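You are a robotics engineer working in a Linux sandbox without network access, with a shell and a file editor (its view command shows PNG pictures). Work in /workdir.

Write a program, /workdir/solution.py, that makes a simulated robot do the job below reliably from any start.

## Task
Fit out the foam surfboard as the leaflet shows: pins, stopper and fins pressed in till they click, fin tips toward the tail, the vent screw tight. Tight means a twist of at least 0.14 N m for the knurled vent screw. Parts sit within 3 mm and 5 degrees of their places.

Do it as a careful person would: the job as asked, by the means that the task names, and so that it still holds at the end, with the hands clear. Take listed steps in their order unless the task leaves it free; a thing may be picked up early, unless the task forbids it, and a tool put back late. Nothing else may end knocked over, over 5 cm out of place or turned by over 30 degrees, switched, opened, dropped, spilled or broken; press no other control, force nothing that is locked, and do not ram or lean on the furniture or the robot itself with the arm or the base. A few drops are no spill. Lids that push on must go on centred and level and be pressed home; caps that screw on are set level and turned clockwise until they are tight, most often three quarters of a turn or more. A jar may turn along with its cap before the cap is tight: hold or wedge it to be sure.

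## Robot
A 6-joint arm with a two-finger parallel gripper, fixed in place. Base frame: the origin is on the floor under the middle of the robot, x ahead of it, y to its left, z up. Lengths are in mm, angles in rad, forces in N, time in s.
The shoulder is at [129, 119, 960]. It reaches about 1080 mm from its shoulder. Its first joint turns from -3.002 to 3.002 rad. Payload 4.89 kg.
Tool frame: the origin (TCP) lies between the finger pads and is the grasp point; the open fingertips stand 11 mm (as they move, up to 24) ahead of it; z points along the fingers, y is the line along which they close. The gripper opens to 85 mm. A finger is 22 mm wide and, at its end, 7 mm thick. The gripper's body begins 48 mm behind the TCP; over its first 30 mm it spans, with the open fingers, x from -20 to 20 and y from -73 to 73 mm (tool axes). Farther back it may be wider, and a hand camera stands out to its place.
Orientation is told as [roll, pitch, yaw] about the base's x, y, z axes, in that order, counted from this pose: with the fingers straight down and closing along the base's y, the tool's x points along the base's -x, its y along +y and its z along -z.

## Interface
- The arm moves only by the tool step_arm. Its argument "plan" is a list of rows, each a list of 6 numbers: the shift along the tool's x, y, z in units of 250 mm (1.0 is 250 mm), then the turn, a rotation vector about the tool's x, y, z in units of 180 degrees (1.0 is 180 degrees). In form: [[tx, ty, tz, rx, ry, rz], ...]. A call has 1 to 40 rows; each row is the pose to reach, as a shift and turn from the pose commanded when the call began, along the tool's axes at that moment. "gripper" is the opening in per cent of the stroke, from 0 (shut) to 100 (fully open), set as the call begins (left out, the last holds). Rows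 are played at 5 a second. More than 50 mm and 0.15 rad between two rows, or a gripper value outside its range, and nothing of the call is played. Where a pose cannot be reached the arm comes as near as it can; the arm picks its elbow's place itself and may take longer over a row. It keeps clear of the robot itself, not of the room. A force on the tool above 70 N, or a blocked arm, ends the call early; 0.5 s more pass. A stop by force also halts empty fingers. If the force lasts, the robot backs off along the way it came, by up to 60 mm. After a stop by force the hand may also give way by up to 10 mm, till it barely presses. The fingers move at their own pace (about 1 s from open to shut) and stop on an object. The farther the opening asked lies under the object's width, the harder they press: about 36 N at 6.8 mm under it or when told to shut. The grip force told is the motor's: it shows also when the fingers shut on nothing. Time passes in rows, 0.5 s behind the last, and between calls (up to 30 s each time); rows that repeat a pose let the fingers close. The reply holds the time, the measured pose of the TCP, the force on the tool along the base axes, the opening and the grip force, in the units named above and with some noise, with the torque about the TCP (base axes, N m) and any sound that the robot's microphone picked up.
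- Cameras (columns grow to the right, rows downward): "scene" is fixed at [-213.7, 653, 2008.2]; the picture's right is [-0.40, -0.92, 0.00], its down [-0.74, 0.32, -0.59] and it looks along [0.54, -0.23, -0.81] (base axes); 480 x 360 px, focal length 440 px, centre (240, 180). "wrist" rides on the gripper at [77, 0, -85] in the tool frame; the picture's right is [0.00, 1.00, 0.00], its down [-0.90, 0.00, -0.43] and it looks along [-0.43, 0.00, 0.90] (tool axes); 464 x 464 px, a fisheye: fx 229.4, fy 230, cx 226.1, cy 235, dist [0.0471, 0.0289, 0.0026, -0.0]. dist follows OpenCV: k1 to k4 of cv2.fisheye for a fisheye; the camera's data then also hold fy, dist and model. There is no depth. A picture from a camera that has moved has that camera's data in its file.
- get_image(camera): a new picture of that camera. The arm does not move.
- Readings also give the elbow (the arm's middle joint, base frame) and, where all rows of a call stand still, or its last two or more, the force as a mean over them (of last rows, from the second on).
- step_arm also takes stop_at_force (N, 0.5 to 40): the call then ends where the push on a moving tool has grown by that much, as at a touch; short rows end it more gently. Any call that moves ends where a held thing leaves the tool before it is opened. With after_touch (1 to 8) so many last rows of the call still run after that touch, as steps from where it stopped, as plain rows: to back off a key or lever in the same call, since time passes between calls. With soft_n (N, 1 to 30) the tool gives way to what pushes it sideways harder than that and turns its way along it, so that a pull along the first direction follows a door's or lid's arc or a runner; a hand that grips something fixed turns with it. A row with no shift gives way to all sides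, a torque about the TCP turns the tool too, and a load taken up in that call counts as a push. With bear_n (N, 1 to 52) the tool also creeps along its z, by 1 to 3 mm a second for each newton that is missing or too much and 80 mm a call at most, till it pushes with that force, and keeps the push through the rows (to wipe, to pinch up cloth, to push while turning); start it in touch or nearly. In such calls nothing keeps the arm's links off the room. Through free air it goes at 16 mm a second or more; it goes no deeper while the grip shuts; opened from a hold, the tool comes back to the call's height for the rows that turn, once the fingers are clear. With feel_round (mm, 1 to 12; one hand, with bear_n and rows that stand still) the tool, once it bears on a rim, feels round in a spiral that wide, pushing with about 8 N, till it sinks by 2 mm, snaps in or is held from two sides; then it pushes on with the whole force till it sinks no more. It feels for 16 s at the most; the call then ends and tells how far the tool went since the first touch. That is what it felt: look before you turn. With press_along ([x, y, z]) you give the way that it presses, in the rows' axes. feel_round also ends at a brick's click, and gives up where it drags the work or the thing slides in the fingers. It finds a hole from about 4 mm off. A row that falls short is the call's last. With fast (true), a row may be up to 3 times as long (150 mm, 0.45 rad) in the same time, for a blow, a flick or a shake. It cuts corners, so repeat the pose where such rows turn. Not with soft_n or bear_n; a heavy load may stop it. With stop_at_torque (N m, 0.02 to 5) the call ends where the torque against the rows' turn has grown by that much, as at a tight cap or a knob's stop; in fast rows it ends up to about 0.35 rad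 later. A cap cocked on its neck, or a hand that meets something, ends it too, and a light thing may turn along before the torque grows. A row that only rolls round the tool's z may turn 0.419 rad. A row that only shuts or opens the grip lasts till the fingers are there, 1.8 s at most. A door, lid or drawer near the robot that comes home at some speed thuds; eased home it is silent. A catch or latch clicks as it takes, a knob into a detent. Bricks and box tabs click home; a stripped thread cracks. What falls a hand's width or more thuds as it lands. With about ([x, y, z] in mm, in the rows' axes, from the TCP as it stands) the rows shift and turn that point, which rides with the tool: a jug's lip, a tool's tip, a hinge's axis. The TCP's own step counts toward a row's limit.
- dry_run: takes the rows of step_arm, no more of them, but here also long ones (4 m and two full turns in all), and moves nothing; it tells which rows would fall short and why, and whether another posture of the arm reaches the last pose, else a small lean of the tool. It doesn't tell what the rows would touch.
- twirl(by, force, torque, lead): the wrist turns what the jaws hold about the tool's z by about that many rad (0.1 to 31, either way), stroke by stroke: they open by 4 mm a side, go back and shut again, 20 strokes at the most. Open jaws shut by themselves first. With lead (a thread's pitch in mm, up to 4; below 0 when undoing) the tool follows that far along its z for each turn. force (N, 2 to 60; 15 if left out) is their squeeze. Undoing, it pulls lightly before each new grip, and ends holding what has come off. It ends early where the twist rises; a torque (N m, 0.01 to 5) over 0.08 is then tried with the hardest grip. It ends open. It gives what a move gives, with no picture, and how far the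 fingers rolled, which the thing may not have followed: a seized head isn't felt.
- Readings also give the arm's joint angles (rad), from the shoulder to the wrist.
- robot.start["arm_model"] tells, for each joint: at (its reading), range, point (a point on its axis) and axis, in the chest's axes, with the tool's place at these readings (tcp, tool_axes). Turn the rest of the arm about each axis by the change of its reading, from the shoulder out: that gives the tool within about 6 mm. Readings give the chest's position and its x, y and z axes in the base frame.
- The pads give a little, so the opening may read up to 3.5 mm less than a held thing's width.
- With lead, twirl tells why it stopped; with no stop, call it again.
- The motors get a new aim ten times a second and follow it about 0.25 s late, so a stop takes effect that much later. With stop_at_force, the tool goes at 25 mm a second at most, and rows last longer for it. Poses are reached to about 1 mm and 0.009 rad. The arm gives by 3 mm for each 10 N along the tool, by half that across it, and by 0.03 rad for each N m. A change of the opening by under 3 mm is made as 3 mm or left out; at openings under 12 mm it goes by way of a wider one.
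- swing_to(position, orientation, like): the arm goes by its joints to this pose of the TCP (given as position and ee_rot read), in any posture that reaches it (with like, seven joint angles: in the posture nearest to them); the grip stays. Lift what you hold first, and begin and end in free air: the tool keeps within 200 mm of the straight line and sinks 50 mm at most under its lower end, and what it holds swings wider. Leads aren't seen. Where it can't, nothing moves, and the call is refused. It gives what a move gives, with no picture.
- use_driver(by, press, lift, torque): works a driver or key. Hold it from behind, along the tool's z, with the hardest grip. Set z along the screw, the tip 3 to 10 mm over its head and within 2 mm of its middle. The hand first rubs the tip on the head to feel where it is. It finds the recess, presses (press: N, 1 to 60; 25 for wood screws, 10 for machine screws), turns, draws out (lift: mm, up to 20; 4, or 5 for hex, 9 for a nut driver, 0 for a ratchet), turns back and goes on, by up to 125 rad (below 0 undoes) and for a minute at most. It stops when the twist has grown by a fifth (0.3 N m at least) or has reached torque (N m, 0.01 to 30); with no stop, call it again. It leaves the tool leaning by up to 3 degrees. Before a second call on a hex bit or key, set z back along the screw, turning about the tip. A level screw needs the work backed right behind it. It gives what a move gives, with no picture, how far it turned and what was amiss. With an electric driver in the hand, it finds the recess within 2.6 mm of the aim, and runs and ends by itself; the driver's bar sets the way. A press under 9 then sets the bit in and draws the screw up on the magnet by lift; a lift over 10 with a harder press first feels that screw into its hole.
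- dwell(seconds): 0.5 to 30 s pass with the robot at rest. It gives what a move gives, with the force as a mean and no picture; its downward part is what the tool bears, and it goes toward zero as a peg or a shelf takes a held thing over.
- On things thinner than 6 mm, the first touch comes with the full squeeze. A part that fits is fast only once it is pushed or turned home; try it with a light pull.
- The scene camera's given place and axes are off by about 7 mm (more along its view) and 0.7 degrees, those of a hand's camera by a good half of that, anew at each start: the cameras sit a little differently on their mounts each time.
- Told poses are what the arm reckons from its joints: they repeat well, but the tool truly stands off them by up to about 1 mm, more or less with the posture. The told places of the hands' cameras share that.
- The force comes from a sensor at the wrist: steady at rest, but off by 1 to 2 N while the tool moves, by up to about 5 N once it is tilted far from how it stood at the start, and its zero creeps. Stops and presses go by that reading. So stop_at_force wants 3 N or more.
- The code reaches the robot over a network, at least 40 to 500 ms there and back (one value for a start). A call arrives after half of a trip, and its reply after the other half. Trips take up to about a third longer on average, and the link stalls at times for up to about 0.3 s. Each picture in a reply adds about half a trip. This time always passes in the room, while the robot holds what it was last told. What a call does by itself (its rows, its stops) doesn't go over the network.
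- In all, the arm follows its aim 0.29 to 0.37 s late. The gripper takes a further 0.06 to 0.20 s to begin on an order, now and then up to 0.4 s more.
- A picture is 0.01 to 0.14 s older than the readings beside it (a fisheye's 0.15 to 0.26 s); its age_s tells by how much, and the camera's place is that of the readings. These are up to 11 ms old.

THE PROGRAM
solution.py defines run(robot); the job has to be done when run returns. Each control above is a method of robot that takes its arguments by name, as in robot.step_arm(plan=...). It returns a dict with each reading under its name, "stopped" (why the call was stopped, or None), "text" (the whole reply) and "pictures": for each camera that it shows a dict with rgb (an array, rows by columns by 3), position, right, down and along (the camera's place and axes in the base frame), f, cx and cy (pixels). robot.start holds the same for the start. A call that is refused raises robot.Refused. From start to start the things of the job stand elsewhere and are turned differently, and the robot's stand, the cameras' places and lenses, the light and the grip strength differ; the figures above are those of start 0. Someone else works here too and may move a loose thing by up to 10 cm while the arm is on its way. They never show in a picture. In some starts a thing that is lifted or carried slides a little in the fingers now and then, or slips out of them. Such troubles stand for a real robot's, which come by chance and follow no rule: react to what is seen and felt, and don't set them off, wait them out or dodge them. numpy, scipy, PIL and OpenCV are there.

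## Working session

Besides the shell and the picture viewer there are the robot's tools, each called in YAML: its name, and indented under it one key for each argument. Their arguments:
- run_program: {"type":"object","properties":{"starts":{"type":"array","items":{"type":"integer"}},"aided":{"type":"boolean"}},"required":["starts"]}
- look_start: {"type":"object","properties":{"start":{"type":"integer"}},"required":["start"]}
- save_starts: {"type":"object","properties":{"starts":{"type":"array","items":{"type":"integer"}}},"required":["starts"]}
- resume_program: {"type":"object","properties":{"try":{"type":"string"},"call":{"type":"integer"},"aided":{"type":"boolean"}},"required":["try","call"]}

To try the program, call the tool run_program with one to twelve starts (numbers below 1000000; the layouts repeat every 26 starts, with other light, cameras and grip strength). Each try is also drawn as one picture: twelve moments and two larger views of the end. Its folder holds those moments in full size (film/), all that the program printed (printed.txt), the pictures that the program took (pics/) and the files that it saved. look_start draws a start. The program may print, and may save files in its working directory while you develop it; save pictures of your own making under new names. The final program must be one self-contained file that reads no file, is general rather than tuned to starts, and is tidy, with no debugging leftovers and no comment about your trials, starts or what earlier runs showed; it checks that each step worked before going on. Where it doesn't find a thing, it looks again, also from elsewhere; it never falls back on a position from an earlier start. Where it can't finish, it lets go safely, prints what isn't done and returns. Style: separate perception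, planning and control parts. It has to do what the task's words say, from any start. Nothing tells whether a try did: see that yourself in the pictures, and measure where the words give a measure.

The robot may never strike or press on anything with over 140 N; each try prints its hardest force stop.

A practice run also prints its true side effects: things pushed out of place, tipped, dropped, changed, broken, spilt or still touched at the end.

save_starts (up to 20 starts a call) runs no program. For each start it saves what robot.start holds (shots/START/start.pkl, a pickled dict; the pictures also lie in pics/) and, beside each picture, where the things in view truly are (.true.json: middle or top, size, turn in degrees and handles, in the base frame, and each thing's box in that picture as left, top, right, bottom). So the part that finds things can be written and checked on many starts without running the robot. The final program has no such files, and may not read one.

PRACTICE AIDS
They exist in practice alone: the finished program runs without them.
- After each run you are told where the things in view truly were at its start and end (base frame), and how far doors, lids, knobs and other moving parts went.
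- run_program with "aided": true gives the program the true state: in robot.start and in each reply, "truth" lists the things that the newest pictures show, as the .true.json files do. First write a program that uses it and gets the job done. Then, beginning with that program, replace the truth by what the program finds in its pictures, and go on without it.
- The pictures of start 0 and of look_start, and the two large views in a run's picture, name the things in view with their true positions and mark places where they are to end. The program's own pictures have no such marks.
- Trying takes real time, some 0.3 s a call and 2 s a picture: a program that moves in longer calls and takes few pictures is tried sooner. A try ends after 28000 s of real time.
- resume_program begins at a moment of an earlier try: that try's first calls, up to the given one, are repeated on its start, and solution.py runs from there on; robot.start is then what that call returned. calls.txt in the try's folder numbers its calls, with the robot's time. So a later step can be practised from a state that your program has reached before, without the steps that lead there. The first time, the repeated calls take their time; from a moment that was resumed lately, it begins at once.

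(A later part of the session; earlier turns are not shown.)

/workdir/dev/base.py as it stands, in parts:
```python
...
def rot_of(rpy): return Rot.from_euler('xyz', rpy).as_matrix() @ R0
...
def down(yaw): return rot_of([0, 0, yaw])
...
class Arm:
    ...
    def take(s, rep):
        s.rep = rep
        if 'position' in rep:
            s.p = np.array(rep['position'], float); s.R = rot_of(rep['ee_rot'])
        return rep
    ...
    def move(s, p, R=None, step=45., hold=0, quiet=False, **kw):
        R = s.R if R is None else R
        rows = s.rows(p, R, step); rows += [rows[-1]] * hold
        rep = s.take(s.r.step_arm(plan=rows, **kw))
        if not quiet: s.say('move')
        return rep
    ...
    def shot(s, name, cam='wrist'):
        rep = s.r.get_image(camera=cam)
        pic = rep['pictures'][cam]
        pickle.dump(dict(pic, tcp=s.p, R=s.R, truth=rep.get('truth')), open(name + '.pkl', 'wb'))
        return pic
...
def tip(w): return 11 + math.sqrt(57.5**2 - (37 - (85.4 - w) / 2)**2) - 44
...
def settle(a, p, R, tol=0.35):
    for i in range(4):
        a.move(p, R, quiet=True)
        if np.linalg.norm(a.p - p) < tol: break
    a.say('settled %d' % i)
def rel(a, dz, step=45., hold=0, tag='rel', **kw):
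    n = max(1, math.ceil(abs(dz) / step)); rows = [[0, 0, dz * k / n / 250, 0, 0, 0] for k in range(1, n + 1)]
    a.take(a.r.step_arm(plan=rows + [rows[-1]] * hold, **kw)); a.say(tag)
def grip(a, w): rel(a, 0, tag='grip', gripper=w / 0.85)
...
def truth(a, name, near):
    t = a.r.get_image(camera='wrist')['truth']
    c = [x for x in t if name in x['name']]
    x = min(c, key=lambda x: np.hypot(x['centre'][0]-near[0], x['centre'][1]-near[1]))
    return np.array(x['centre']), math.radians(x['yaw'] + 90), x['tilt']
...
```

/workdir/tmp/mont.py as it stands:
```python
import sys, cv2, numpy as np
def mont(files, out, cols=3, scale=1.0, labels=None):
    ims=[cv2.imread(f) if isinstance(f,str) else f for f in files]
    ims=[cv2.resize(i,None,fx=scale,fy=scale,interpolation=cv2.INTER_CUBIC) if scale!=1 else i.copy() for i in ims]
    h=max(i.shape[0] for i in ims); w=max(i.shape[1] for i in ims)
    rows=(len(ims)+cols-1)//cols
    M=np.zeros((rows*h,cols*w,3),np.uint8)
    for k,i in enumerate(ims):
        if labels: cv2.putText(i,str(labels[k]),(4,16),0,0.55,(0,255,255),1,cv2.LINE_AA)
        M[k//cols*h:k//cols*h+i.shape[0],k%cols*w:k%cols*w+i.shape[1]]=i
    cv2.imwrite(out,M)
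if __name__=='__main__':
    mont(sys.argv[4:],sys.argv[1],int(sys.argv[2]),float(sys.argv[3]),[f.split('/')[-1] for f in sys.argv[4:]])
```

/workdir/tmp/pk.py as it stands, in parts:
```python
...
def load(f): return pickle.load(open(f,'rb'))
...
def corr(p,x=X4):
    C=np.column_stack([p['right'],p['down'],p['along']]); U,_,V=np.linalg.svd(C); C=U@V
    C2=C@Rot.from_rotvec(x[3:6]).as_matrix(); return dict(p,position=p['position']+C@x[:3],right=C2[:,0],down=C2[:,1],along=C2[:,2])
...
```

run_program:
  starts: [2,7,8,9,10,11,28,30]
  aided: true

```text
start 2: the program ran to its end; ended at 328 s after 230 calls; force stops 0; side effects: none; picture: runs/011_start2/film.png
truly, at the start (base frame, mm): fin box middle [613.0, -130.0, 752.0], turned -93.0 degrees; fin box middle [549.0, -30.0, 752.0], turned -97.0 degrees; fin box middle [554.0, 51.0, 752.0], turned -82.0 degrees; push pin middle [541.0, -595.0, 765.0], turned -90.0 degrees; push pin middle [541.0, -655.0, 765.0], turned -90.0 degrees; push pin middle [591.0, -595.0, 765.0], turned -90.0 degrees; push pin middle [591.0, -655.0, 765.0], turned -90.0 degrees; push pin middle [641.0, -595.0, 765.0], turned -90.0 degrees; push pin middle [641.0, -655.0, 765.0], turned -90.0 degrees; knurled vent screw middle [696.0, -595.0, 769.0], turned -90.0 degrees; leash stopper middle [696.0, -655.0, 768.0], turned -90.0 degrees; centre fin middle [721.0, 50.0, 810.0], turned -90.0 degrees; side fin middle [721.0, -10.0, 805.0], turned -90.0 degrees; side fin middle [721.0, -70.0, 805.0], turned -90.0 degrees
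truly, at the end (base frame, mm): fin box middle [613.0, -130.0, 752.0], turned -93.0 degrees; fin box middle [711.0, -208.0, 826.0], turned -90.0 degrees; fin box middle [591.0, -330.0, 826.0], turned -90.0 degrees; push pin middle [527.0, -330.0, 835.0], turned -90.0 degrees; push pin middle [655.0, -330.0, 835.0], turned -104.0 degrees; push pin middle [647.0, -208.0, 835.0], turned -90.0 degrees; push pin middle [775.0, -208.0, 835.0], turned -90.0 degrees; push pin middle [647.0, -452.0, 830.0], turned -90.0 degrees; push pin middle [775.0, -452.0, 830.0], turned -90.0 degrees; knurled vent screw middle [746.0, -330.0, 842.0], turned -93.0 degrees; leash stopper middle [551.0, -410.0, 830.0], turned -90.0 degrees; centre fin middle [581.0, -330.0, 886.0], turned -90.0 degrees; side fin middle [721.0, -10.0, 805.0], turned -90.0 degrees; side fin middle [701.0, -208.0, 881.0], turned -90.0 degrees
3 pin carry2 t=96.7 d=[0.8 0.3 2. ] tilt=0 w=17.6 at=[64.  1. 70.] 
   over t=99.5 d=[0.1 0.9 1.8] tilt=0 w=17.6 at=[64.  1. 26.]

start 7: the program ran to its end; ended at 346 s after 229 calls; force stops 0; side effects: none; picture: runs/011_start7/film.png
truly, at the start (base frame, mm): fin box middle [392.0, 531.0, 752.0], turned -53.0 degrees; fin box middle [339.0, 574.0, 752.0], turned -46.0 degrees; fin box middle [294.0, 634.0, 752.0], turned -52.0 degrees; push pin middle [775.0, 132.0, 765.0], turned -45.0 degrees; push pin middle [810.0, 167.0, 765.0], turned -45.0 degrees; push pin middle [803.0, 245.0, 765.0], turned -45.0 degrees; push pin middle [846.0, 202.0, 765.0], turned -45.0 degrees; knurled vent screw middle [842.0, 284.0, 769.0], turned -45.0 degrees; leash stopper middle [885.0, 241.0, 768.0], turned -45.0 degrees; centre fin middle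 [404.0, 757.0, 810.0], turned -45.0 degrees; side fin middle [446.0, 715.0, 805.0], turned -45.0 degrees; side fin middle [489.0, 672.0, 805.0], turned -45.0 degrees
truly, at the end (base frame, mm): fin box middle [392.0, 531.0, 752.0], turned -53.0 degrees; fin box middle [579.0, 568.0, 826.0], turned -45.0 degrees; fin box middle [581.0, 397.0, 826.0], turned -45.0 degrees; push pin middle [535.0, 351.0, 835.0], turned -45.0 degrees; push pin middle [626.0, 442.0, 835.0], turned -45.0 degrees; push pin middle [534.0, 523.0, 835.0], turned -45.0 degrees; push pin middle [624.0, 613.0, 835.0], turned -45.0 degrees; push pin middle [706.0, 350.0, 830.0], turned -45.0 degrees; knurled vent screw middle [690.0, 506.0, 842.0], turned -45.0 degrees; leash stopper middle [609.0, 312.0, 830.0], turned -45.0 degrees; centre fin middle [574.0, 390.0, 886.0], turned -45.0 degrees; side fin middle [446.0, 715.0, 805.0], turned -45.0 degrees; side fin middle [572.0, 561.0, 881.0], turned -45.0 degrees

start 8: the program ran to its end; ended at 333 s after 232 calls; force stops 0; side effects: none; picture: runs/011_start8/film.png
truly, at the start (base frame, mm): fin box middle [416.0, 522.0, 752.0], turned -37.0 degrees; fin box middle [330.0, 580.0, 752.0], turned -56.0 degrees; fin box middle [274.0, 642.0, 752.0], turned -43.0 degrees; push pin middle [732.0, 174.0, 765.0], turned -45.0 degrees; push pin middle [775.0, 132.0, 765.0], turned -45.0 degrees; push pin middle [768.0, 210.0, 765.0], turned -45.0 degrees; push pin middle [810.0, 167.0, 765.0], turned -45.0 degrees; push pin middle [803.0, 245.0, 765.0], turned -45.0 degrees; push pin middle [846.0, 203.0, 765.0], turned -45.0 degrees; knurled vent screw middle [842.0, 284.0, 769.0], turned -45.0 degrees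; leash stopper middle [884.0, 241.0, 768.0], turned -45.0 degrees; centre fin middle [403.0, 757.0, 810.0], turned -45.0 degrees; side fin middle [446.0, 715.0, 805.0], turned -45.0 degrees; side fin middle [488.0, 673.0, 805.0], turned -45.0 degrees
truly, at the end (base frame, mm): fin box middle [416.0, 522.0, 752.0], turned -37.0 degrees; fin box middle [579.0, 568.0, 826.0], turned -45.0 degrees; fin box middle [580.0, 397.0, 826.0], turned -45.0 degrees; push pin middle [535.0, 352.0, 835.0], turned -21.0 degrees; push pin middle [626.0, 442.0, 835.0], turned -45.0 degrees; push pin middle [534.0, 523.0, 835.0], turned -46.0 degrees; push pin middle [706.0, 350.0, 830.0], turned -45.0 degrees; push pin middle [797.0, 441.0, 830.0], turned -44.0 degrees; knurled vent screw middle [690.0, 507.0, 842.0], turned -43.0 degrees; leash stopper middle [609.0, 312.0, 830.0], turned -45.0 degrees; centre fin middle [573.0, 390.0, 886.0], turned -45.0 degrees; side fin middle [446.0, 715.0, 805.0], turned -45.0 degrees; side fin middle [572.0, 561.0, 881.0], turned -45.0 degrees
1 box carry2 t=46.3 d=[0.2 0.  2. ] tilt=0 w=34.0 at=[119. 122.  92.] 
   over t=49.5 d=[-0.2 -0.2  2.1] tilt=0 w=34.0 at=[121. 122.  13.] 
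2 pin carry1 t=73.3 d=[0.4 1.2 1.1] tilt=4 w=18.0 at=[ -57. -133.   70.] 
   over t=78.6 d=[0.4 0.5 1.4] tilt=4 w=17.6 at=[-64.   0.  27.] 
5 pin carry1 t=158.2 d=[-0.1  0.4  3. ] tilt=0 w=17.6 at=[  93. -102.   67.] 
   over t=163.2 d=[-0.1  0.1  2.2] tilt=0 w=17.6 at=[184. 122.  26.]

start 9: the program ran to its end; ended at 315 s after 230 calls; force stops 0; side effects: none; picture: runs/011_start9/film.png
truly, at the start (base frame, mm): fin box middle [401.0, 540.0, 752.0], turned -48.0 degrees; fin box middle [340.0, 588.0, 752.0], turned -55.0 degrees; fin box middle [274.0, 643.0, 752.0], turned -29.0 degrees; push pin middle [733.0, 174.0, 765.0], turned -45.0 degrees; push pin middle [775.0, 132.0, 765.0], turned -45.0 degrees; push pin middle [768.0, 209.0, 765.0], turned -45.0 degrees; push pin middle [810.0, 167.0, 765.0], turned -45.0 degrees; push pin middle [803.0, 245.0, 765.0], turned -45.0 degrees; push pin middle [846.0, 202.0, 765.0], turned -45.0 degrees; knurled vent screw middle [842.0, 284.0, 769.0], turned -45.0 degrees; leash stopper middle [885.0, 241.0, 768.0], turned -45.0 degrees; centre fin middle [404.0, 757.0, 810.0], turned -45.0 degrees; side fin middle [446.0, 715.0, 805.0], turned -45.0 degrees; side fin middle [489.0, 672.0, 805.0], turned -45.0 degrees
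truly, at the end (base frame, mm): fin box middle [401.0, 540.0, 752.0], turned -48.0 degrees; fin box middle [579.0, 567.0, 826.0], turned -45.0 degrees; fin box middle [580.0, 396.0, 826.0], turned -45.0 degrees; push pin middle [535.0, 351.0, 835.0], turned -45.0 degrees; push pin middle [626.0, 442.0, 835.0], turned -45.0 degrees; push pin middle [691.0, 320.0, 839.0], turned 23.0 degrees; push pin middle [624.0, 613.0, 835.0], turned -45.0 degrees; push pin middle [706.0, 350.0, 830.0], turned -45.0 degrees; push pin middle [797.0, 441.0, 830.0], turned -45.0 degrees; knurled vent screw middle [690.0, 506.0, 842.0], turned -44.0 degrees; leash stopper middle [609.0, 312.0, 830.0], turned -45.0 degrees; centre fin middle [573.0, 390.0, 886.0], turned -45.0 degrees; side fin middle [446.0, 715.0, 805.0], turned -45.0 degrees; side fin middle [572.0, 561.0, 881.0], turned -45.0 degrees
4 pin carry1 t=119.8 d=[  4.6 -61.4  62.4] tilt=84 w=0.0 at=[  23. -134.    9.] stopped in row 5: the held thing left the tool; the commanded pose is now the measured one
   over t=124.3 d=[  -8.1 -121.9   23.5] tilt=0 w=0.0 at=[64.  0.  5.] 
4 pin NO SNAP [   8.2 -121.7    5. ] 0

start 10: the program ran to its end; ended at 316 s after 229 calls; force stops 0; side effects: none; picture: runs/011_start10/film.png
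truly, at the start (base frame, mm): fin box middle [639.0, 72.0, 752.0], turned -96.0 degrees; fin box middle [562.0, 152.0, 752.0], turned -93.0 degrees; fin box middle [560.0, 290.0, 752.0], turned -99.0 degrees; push pin middle [541.0, -395.0, 765.0], turned -90.0 degrees; push pin middle [541.0, -455.0, 765.0], turned -90.0 degrees; push pin middle [591.0, -395.0, 765.0], turned -90.0 degrees; push pin middle [591.0, -455.0, 765.0], turned -90.0 degrees; push pin middle [641.0, -395.0, 765.0], turned -90.0 degrees; push pin middle [641.0, -455.0, 765.0], turned -90.0 degrees; knurled vent screw middle [696.0, -395.0, 769.0], turned -90.0 degrees; leash stopper middle [696.0, -455.0, 768.0], turned -90.0 degrees; centre fin middle [721.0, 250.0, 810.0], turned -90.0 degrees; side fin middle [721.0, 190.0, 805.0], turned -90.0 degrees; side fin middle [721.0, 130.0, 805.0], turned -90.0 degrees
truly, at the end (base frame, mm): fin box middle [639.0, 72.0, 752.0], turned -96.0 degrees; fin box middle [711.0, -8.0, 826.0], turned -90.0 degrees; fin box middle [591.0, -130.0, 826.0], turned -90.0 degrees; push pin middle [527.0, -130.0, 835.0], turned -90.0 degrees; push pin middle [655.0, -130.0, 835.0], turned -90.0 degrees; push pin middle [647.0, -8.0, 835.0], turned -90.0 degrees; push pin middle [647.0, -252.0, 830.0], turned -90.0 degrees; knurled vent screw middle [746.0, -130.0, 842.0], turned -90.0 degrees; leash stopper middle [551.0, -210.0, 830.0], turned -90.0 degrees; centre fin middle [581.0, -130.0, 886.0], turned -90.0 degrees; side fin middle [721.0, 190.0, 805.0], turned -90.0 degrees; side fin middle [701.0, -8.0, 881.0], turned -90.0 degrees

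start 11: the program ran to its end; ended at 361 s after 229 calls; force stops 0; side effects: none; picture: runs/011_start11/film.png
truly, at the start (base frame, mm): fin box middle [675.0, 55.0, 752.0], turned -88.0 degrees; fin box middle [650.0, 132.0, 752.0], turned -79.0 degrees; fin box middle [644.0, 231.0, 752.0], turned -88.0 degrees; push pin middle [641.0, -395.0, 765.0], turned -90.0 degrees; push pin middle [641.0, -455.0, 765.0], turned -90.0 degrees; push pin middle [691.0, -395.0, 765.0], turned -90.0 degrees; push pin middle [691.0, -455.0, 765.0], turned -90.0 degrees; push pin middle [741.0, -395.0, 765.0], turned -90.0 degrees; push pin middle [741.0, -455.0, 765.0], turned -90.0 degrees; knurled vent screw middle [796.0, -395.0, 769.0], turned -90.0 degrees; leash stopper middle [796.0, -455.0, 768.0], turned -90.0 degrees; centre fin middle [821.0, 250.0, 810.0], turned -90.0 degrees; side fin middle [821.0, 190.0, 805.0], turned -90.0 degrees; side fin middle [821.0, 130.0, 805.0], turned -90.0 degrees
truly, at the end (base frame, mm): fin box middle [675.0, 55.0, 752.0], turned -88.0 degrees; fin box middle [811.0, -8.0, 826.0], turned -90.0 degrees; fin box middle [691.0, -130.0, 826.0], turned -90.0 degrees; push pin middle [627.0, -130.0, 835.0], turned -90.0 degrees; push pin middle [755.0, -130.0, 835.0], turned -90.0 degrees; push pin middle [747.0, -8.0, 835.0], turned -90.0 degrees; push pin middle [747.0, -252.0, 830.0], turned -90.0 degrees; push pin middle [875.0, -252.0, 830.0], turned -90.0 degrees; knurled vent screw middle [846.0, -130.0, 842.0], turned -90.0 degrees; leash stopper middle [651.0, -210.0, 830.0], turned -90.0 degrees; centre fin middle [681.0, -130.0, 886.0], turned -90.0 degrees; side fin middle [821.0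, 190.0, 805.0], turned -90.0 degrees; side fin middle [801.0, -8.0, 881.0], turned -90.0 degrees

start 28: the program ran to its end; ended at 309 s after 230 calls; force stops 0; side effects: none; picture: runs/011_start28/film.png
truly, at the start (base frame, mm): fin box middle [613.0, -130.0, 752.0], turned -93.0 degrees; fin box middle [549.0, -30.0, 752.0], turned -97.0 degrees; fin box middle [554.0, 51.0, 752.0], turned -82.0 degrees; push pin middle [541.0, -595.0, 765.0], turned -90.0 degrees; push pin middle [541.0, -655.0, 765.0], turned -90.0 degrees; push pin middle [591.0, -595.0, 765.0], turned -90.0 degrees; push pin middle [591.0, -655.0, 765.0], turned -90.0 degrees; push pin middle [641.0, -595.0, 765.0], turned -90.0 degrees; push pin middle [641.0, -655.0, 765.0], turned -90.0 degrees; knurled vent screw middle [696.0, -595.0, 769.0], turned -90.0 degrees; leash stopper middle [696.0, -655.0, 768.0], turned -90.0 degrees; centre fin middle [721.0, 50.0, 810.0], turned -90.0 degrees; side fin middle [721.0, -10.0, 805.0], turned -90.0 degrees; side fin middle [721.0, -70.0, 805.0], turned -90.0 degrees
truly, at the end (base frame, mm): fin box middle [613.0, -130.0, 752.0], turned -93.0 degrees; fin box middle [711.0, -208.0, 826.0], turned -90.0 degrees; fin box middle [591.0, -330.0, 826.0], turned -90.0 degrees; push pin middle [527.0, -330.0, 835.0], turned -90.0 degrees; push pin middle [655.0, -330.0, 835.0], turned -90.0 degrees; push pin middle [647.0, -208.0, 835.0], turned -89.0 degrees; push pin middle [647.0, -452.0, 830.0], turned -90.0 degrees; push pin middle [775.0, -452.0, 830.0], turned -90.0 degrees; knurled vent screw middle [746.0, -330.0, 842.0], turned -90.0 degrees; leash stopper middle [551.0, -410.0, 830.0], turned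 -89.0 degrees; centre fin middle [581.0, -330.0, 886.0], turned -90.0 degrees; side fin middle [721.0, -10.0, 805.0], turned -90.0 degrees; side fin middle [701.0, -208.0, 881.0], turned -90.0 degrees
1 box carry1 t=41.0 d=[ 0.4 -0.2  2.1] tilt=1 w=34.0 at=[ 39. 211.  92.] 
   over t=45.1 d=[-0.2  0.1  2.8] tilt=0 w=34.0 at=[120. 122.  12.]

start 30: the program ran to its end; ended at 369 s after 230 calls; force stops 0; side effects: none; picture: runs/011_start30/film.png
truly, at the start (base frame, mm): fin box middle [672.0, 62.0, 752.0], turned -78.0 degrees; fin box middle [660.0, 168.0, 752.0], turned -90.0 degrees; fin box middle [655.0, 258.0, 752.0], turned -89.0 degrees; push pin middle [641.0, -395.0, 765.0], turned -90.0 degrees; push pin middle [641.0, -455.0, 765.0], turned -90.0 degrees; push pin middle [691.0, -395.0, 765.0], turned -90.0 degrees; push pin middle [691.0, -455.0, 765.0], turned -90.0 degrees; push pin middle [741.0, -395.0, 765.0], turned -90.0 degrees; push pin middle [741.0, -455.0, 765.0], turned -90.0 degrees; knurled vent screw middle [796.0, -395.0, 769.0], turned -90.0 degrees; leash stopper middle [796.0, -455.0, 768.0], turned -90.0 degrees; centre fin middle [821.0, 250.0, 810.0], turned -90.0 degrees; side fin middle [821.0, 190.0, 805.0], turned -90.0 degrees; side fin middle [821.0, 130.0, 805.0], turned -90.0 degrees
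truly, at the end (base frame, mm): fin box middle [672.0, 62.0, 752.0], turned -78.0 degrees; fin box middle [811.0, -8.0, 826.0], turned -90.0 degrees; fin box middle [691.0, -130.0, 826.0], turned -90.0 degrees; push pin middle [630.0, -170.0, 839.0], turned 10.0 degrees; push pin middle [755.0, -130.0, 835.0], turned -90.0 degrees; push pin middle [747.0, -8.0, 835.0], turned -90.0 degrees; push pin middle [875.0, -8.0, 835.0], turned -90.0 degrees; push pin middle [747.0, -252.0, 830.0], turned -90.0 degrees; push pin middle [875.0, -252.0, 830.0], turned -90.0 degrees; knurled vent screw middle [846.0, -130.0, 842.0], turned -90.0 degrees; leash stopper middle [651.0, -210.0, 830.0], turned -90.0 degrees; centre fin middle [681.0, -130.0, 886.0], turned -90.0 degrees; side fin middle [821.0, 190.0, 805.0], turned -90.0 degrees; side fin middle [801.0, -8.0, 881.0], turned -90.0 degrees
2 pin carry2 t=83.9 d=[ -0.3 -20.6  61.4] tilt=99 w=0.0 at=[-63. -21.  11.] stopped in row 3: the held thing left the tool; the commanded pose is now the measured one
   over t=87.2 d=[ -0.3 -21.   17.7] tilt=99 w=0.0 at=[-63. -21.  11.] 
2 pin NO SNAP [  3. -40.   9.] 92
```

```bash
cd /workdir
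cat > dev/e1.py <<'E'
def run(robot):
    a = Arm(robot); Arm.say = lambda s, tag='': None
    O=np.array([691,-130,830.]); R=down(0)
    def go(p,R=R,**k): a.move(p,R,quiet=True,**k)
    items=[('centre fin',(831,250),800,7,(260,60),60),('side fin',(831,130),800,7,(260,-90),60),('pin',(641,-395),769.5,18,(20,60),40),('vent',(796,-395),770,28,(60,-50),40),('stopper',(796,-455),770,30,(-20,-45),40),('box',(655,258),755,34,(10,105),50)]
    for name,(x,y),z,w,(u,v),h in items:
        go([*a.p[:2],1020]); go([x,y,1020],gripper=(w+16)/.85); go([x,y,900]); a.shot(name+'_a')
        c,yaw,_=truth(a,name,(x,y))
        if name=='box': x,y=c[:2]
        settle(a,np.array([x,y,z+tip(w)]),R); grip(a,0); rel(a,-25,step=3); go([x,y,1000]); go([*(O+[u,v,0])[:2],1000])
        go(O+[u,v,h+tip(w)],rot_of([{'centre fin':-.3,'side fin':-.3,'box':0.9}.get(name,0),0,0]) ); a.shot(name+'_held'); grip(a,50); a.take(robot.dwell(seconds=3))
        go([*a.p[:2],960]); c,yaw,t=truth(a,name,O+[u,v,0]); print(name,c-O,round(math.degrees(yaw)),t)
        for k,(dx,dy,ya,pi) in enumerate([(70,0,0,0),(0,0,0,0),(0,0,1.57,-.5),(0,0,-1.57,-.5)]):
            go(c+[dx,dy,70 if 'fin' in name else 45],rot_of([0,pi,ya]),gripper=100); a.take(robot.dwell(seconds=.5)); a.shot(name+'_%d'%k)
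        go([*a.p[:2],960])
    for w in (0,20,45,85):
        go([800,-130,900],gripper=w/.85,hold=6); a.shot('w%d'%w)
    go([600,0,1100],rot_of([0,0,0.3])); a.shot('scene','scene')
E
cat dev/base.py dev/e1.py > solution.py
```

```text
(no output)
```

run_program:
  starts: [4]
  aided: true

```text
start 4: the program ran to its end; ended at 288 s after 197 calls; force stops 0; side effects: none; picture: runs/012_start4/film.png
truly, at the start (base frame, mm): fin box middle [672.0, 62.0, 752.0], turned -78.0 degrees; fin box middle [660.0, 168.0, 752.0], turned -90.0 degrees; fin box middle [655.0, 258.0, 752.0], turned -89.0 degrees; push pin middle [641.0, -395.0, 765.0], turned -90.0 degrees; push pin middle [641.0, -455.0, 765.0], turned -90.0 degrees; push pin middle [691.0, -395.0, 765.0], turned -90.0 degrees; push pin middle [691.0, -455.0, 765.0], turned -90.0 degrees; push pin middle [741.0, -395.0, 765.0], turned -90.0 degrees; push pin middle [741.0, -455.0, 765.0], turned -90.0 degrees; knurled vent screw middle [796.0, -395.0, 769.0], turned -90.0 degrees; leash stopper middle [796.0, -455.0, 768.0], turned -90.0 degrees; centre fin middle [821.0, 250.0, 810.0], turned -90.0 degrees; side fin middle [821.0, 190.0, 805.0], turned -90.0 degrees; side fin middle [821.0, 130.0, 805.0], turned -90.0 degrees
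truly, at the end (base frame, mm): fin box middle [672.0, 62.0, 752.0], turned -78.0 degrees; fin box middle [660.0, 168.0, 752.0], turned -90.0 degrees; fin box middle [702.0, -28.0, 845.0], turned -92.0 degrees; push pin middle [711.0, -70.0, 847.0], turned -90.0 degrees; push pin middle [641.0, -455.0, 765.0], turned -90.0 degrees; push pin middle [691.0, -395.0, 765.0], turned -90.0 degrees; push pin middle [691.0, -455.0, 765.0], turned -90.0 degrees; push pin middle [741.0, -395.0, 765.0], turned -90.0 degrees; push pin middle [741.0, -455.0, 765.0], turned -90.0 degrees; knurled vent screw middle [752.0, -180.0, 843.0], turned -90.0 degrees; leash stopper middle [672.0, -175.0, 844.0], turned -89.0 degrees; centre fin middle [941.0, -24.0, 833.0], turned 90.0 degrees; side fin middle [821.0, 190.0, 805.0], turned -90.0 degrees; side fin middle [935.0, -194.0, 833.0], turned 102.0 degrees
centre fin [250. 106.   4.] 236 91
side fin [252. -84.  52.] 1 28
pin [20. 60. 17.] 0 0
vent [ 61. -50.  13.] 0 0
stopper [-19. -45.  14.] 1 0
box [ 11. 102.  15.] -2 70
```

```bash
cd /workdir/tmp; python3 -c "
from mont import *; from pk import *
D='../runs/012_start4/'
ims=[]
for n in ['centre fin','side fin','pin','vent','stopper','box']:
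  for k in (0,2,3):
    p=corr(load(D+'%s_%d.pkl'%(n,k))); ims.append(gam(bgr(p)[::-1,::-1][100:400,82:382].copy(),.8))
mont(ims,'m1.png',6,1)
"
```

```text
(no output)
```

View /workdir/tmp/m1.png

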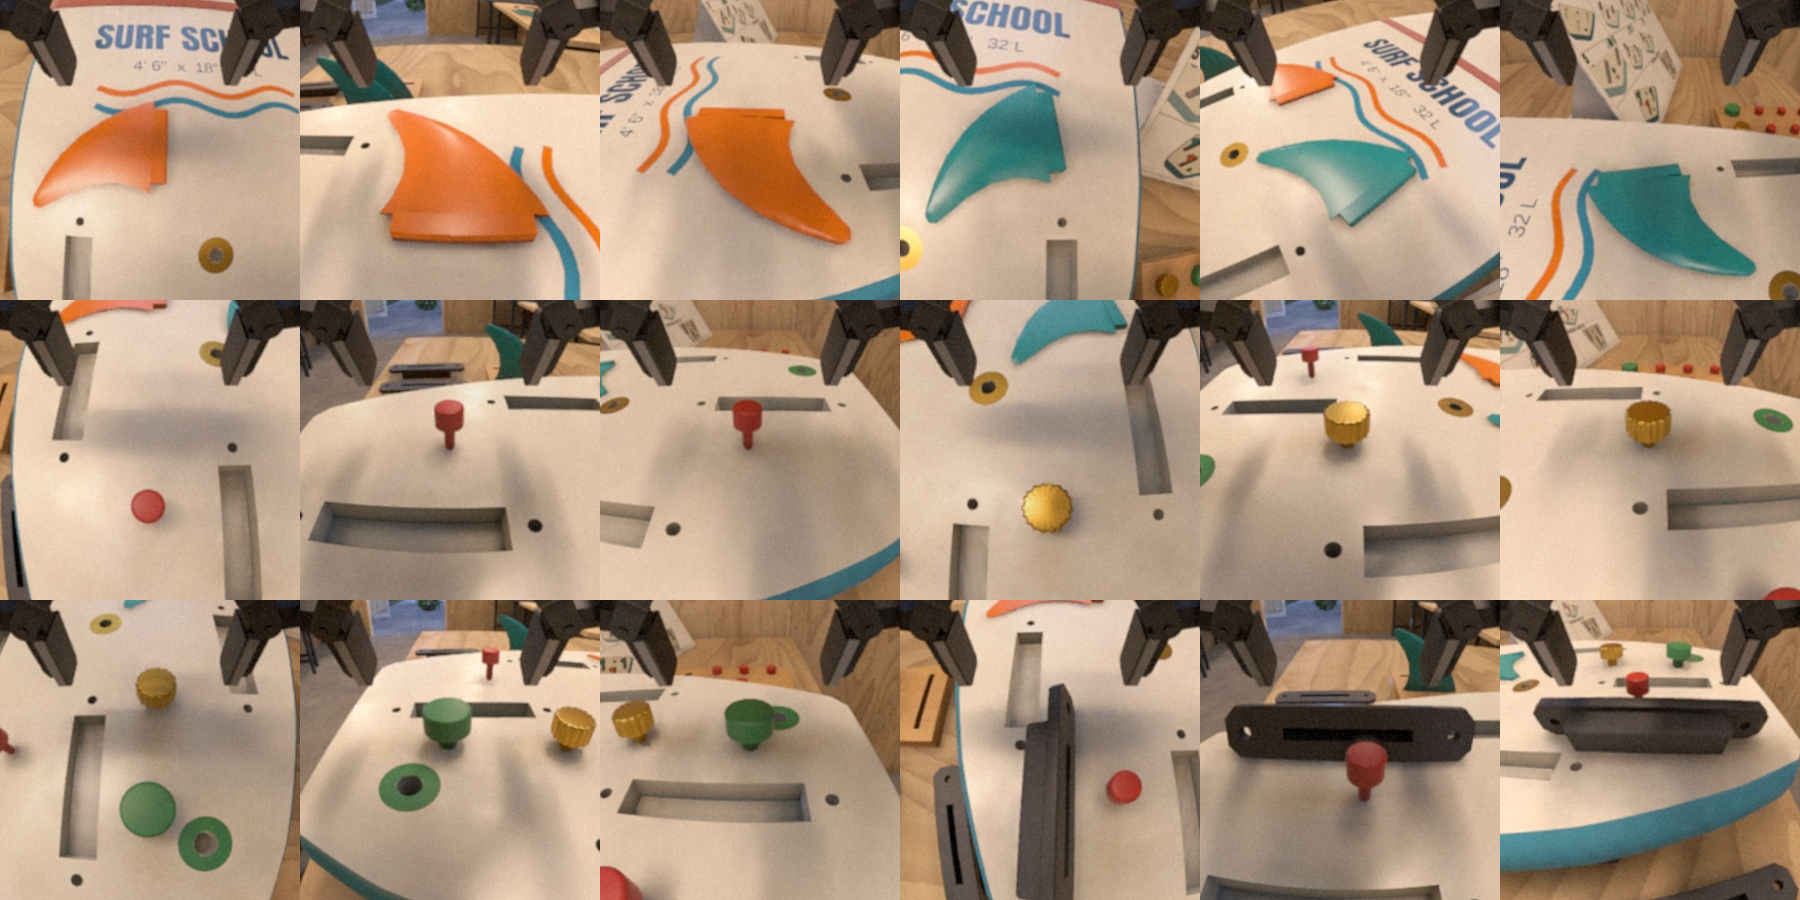

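```bash
cd /workdir && ls -la . dev tmp runs
```

```text
.:
total 48
drwxr-xr-x  8 agent agent 4096 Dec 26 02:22 .
drwxr-xr-x 22 root  root  4096 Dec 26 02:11 ..
drwxr-xr-x  2 agent agent 4096 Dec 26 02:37 dev
drwxr-xr-x  2 agent agent 4096 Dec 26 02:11 pics
drwxr-xr-x 24 agent agent 4096 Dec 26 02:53 runs
drwxr-xr-x 28 agent agent 4096 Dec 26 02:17 shots
-rw-r--r--  1 agent agent 5370 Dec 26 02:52 solution.py
drwxr-xr-x  3 agent agent 4096 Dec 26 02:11 start0
drwxr-xr-x  2 agent agent 4096 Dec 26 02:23 tmp

dev:
total 20
drwxr-xr-x 2 agent agent 4096 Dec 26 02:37 .
drwxr-xr-x 8 agent agent 4096 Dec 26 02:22 ..
-rw-r--r-- 1 agent agent 3936 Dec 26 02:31 base.py
-rw-r--r-- 1 agent agent 1434 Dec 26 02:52 e1.py
-rw-r--r-- 1 agent agent 3118 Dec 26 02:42 e2.py

runs:
total 96
drwxr-xr-x 24 agent agent 4096 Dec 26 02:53 .
drwxr-xr-x  8 agent agent 4096 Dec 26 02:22 ..
drwxr-xr-x  3 agent agent 4096 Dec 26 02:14 002_start1
drwxr-xr-x  4 agent agent 4096 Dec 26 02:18 004_start4
drwxr-xr-x  4 agent agent 4096 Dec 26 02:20 005_start4
drwxr-xr-x  4 agent agent 4096 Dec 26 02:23 006_start4
drwxr-xr-x  4 agent agent 4096 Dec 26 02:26 007_start4
drwxr-xr-x  4 agent agent 4096 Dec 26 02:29 008_start4
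drwxr-xr-x  4 agent agent 4096 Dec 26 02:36 009_start4
drwxr-xr-x  4 agent agent 4096 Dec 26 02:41 010_start0
drwxr-xr-x  4 agent agent 4096 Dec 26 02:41 010_start1
drwxr-xr-x  4 agent agent 4096 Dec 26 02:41 010_start2
drwxr-xr-x  4 agent agent 4096 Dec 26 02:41 010_start3
drwxr-xr-x  4 agent agent 4096 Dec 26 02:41 010_start5
drwxr-xr-x  4 agent agent 4096 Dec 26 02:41 010_start6
drwxr-xr-x  4 agent agent 4096 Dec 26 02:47 011_start10
drwxr-xr-x  4 agent agent 4096 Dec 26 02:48 011_start11
drwxr-xr-x  4 agent agent 4096 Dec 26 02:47 011_start2
drwxr-xr-x  4 agent agent 4096 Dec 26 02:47 011_start28
drwxr-xr-x  4 agent agent 4096 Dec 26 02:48 011_start30
drwxr-xr-x  4 agent agent 4096 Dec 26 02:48 011_start7
drwxr-xr-x  4 agent agent 4096 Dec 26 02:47 011_start8
drwxr-xr-x  4 agent agent 4096 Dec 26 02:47 011_start9
drwxr-xr-x  4 agent agent 4096 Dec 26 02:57 012_start4

tmp:
total 6252
drwxr-xr-x 2 agent agent    4096 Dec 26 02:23 .
drwxr-xr-x 8 agent agent    4096 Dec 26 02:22 ..
-rw-r--r-- 1 agent agent    2729 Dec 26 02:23 cal1.py
-rw-r--r-- 1 agent agent 2546627 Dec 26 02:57 m1.png
-rw-r--r-- 1 agent agent 3832403 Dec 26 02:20 m2.png
-rw-r--r-- 1 agent agent     762 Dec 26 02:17 mont.py
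-rw-r--r-- 1 agent agent    2678 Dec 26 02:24 pk.py
```

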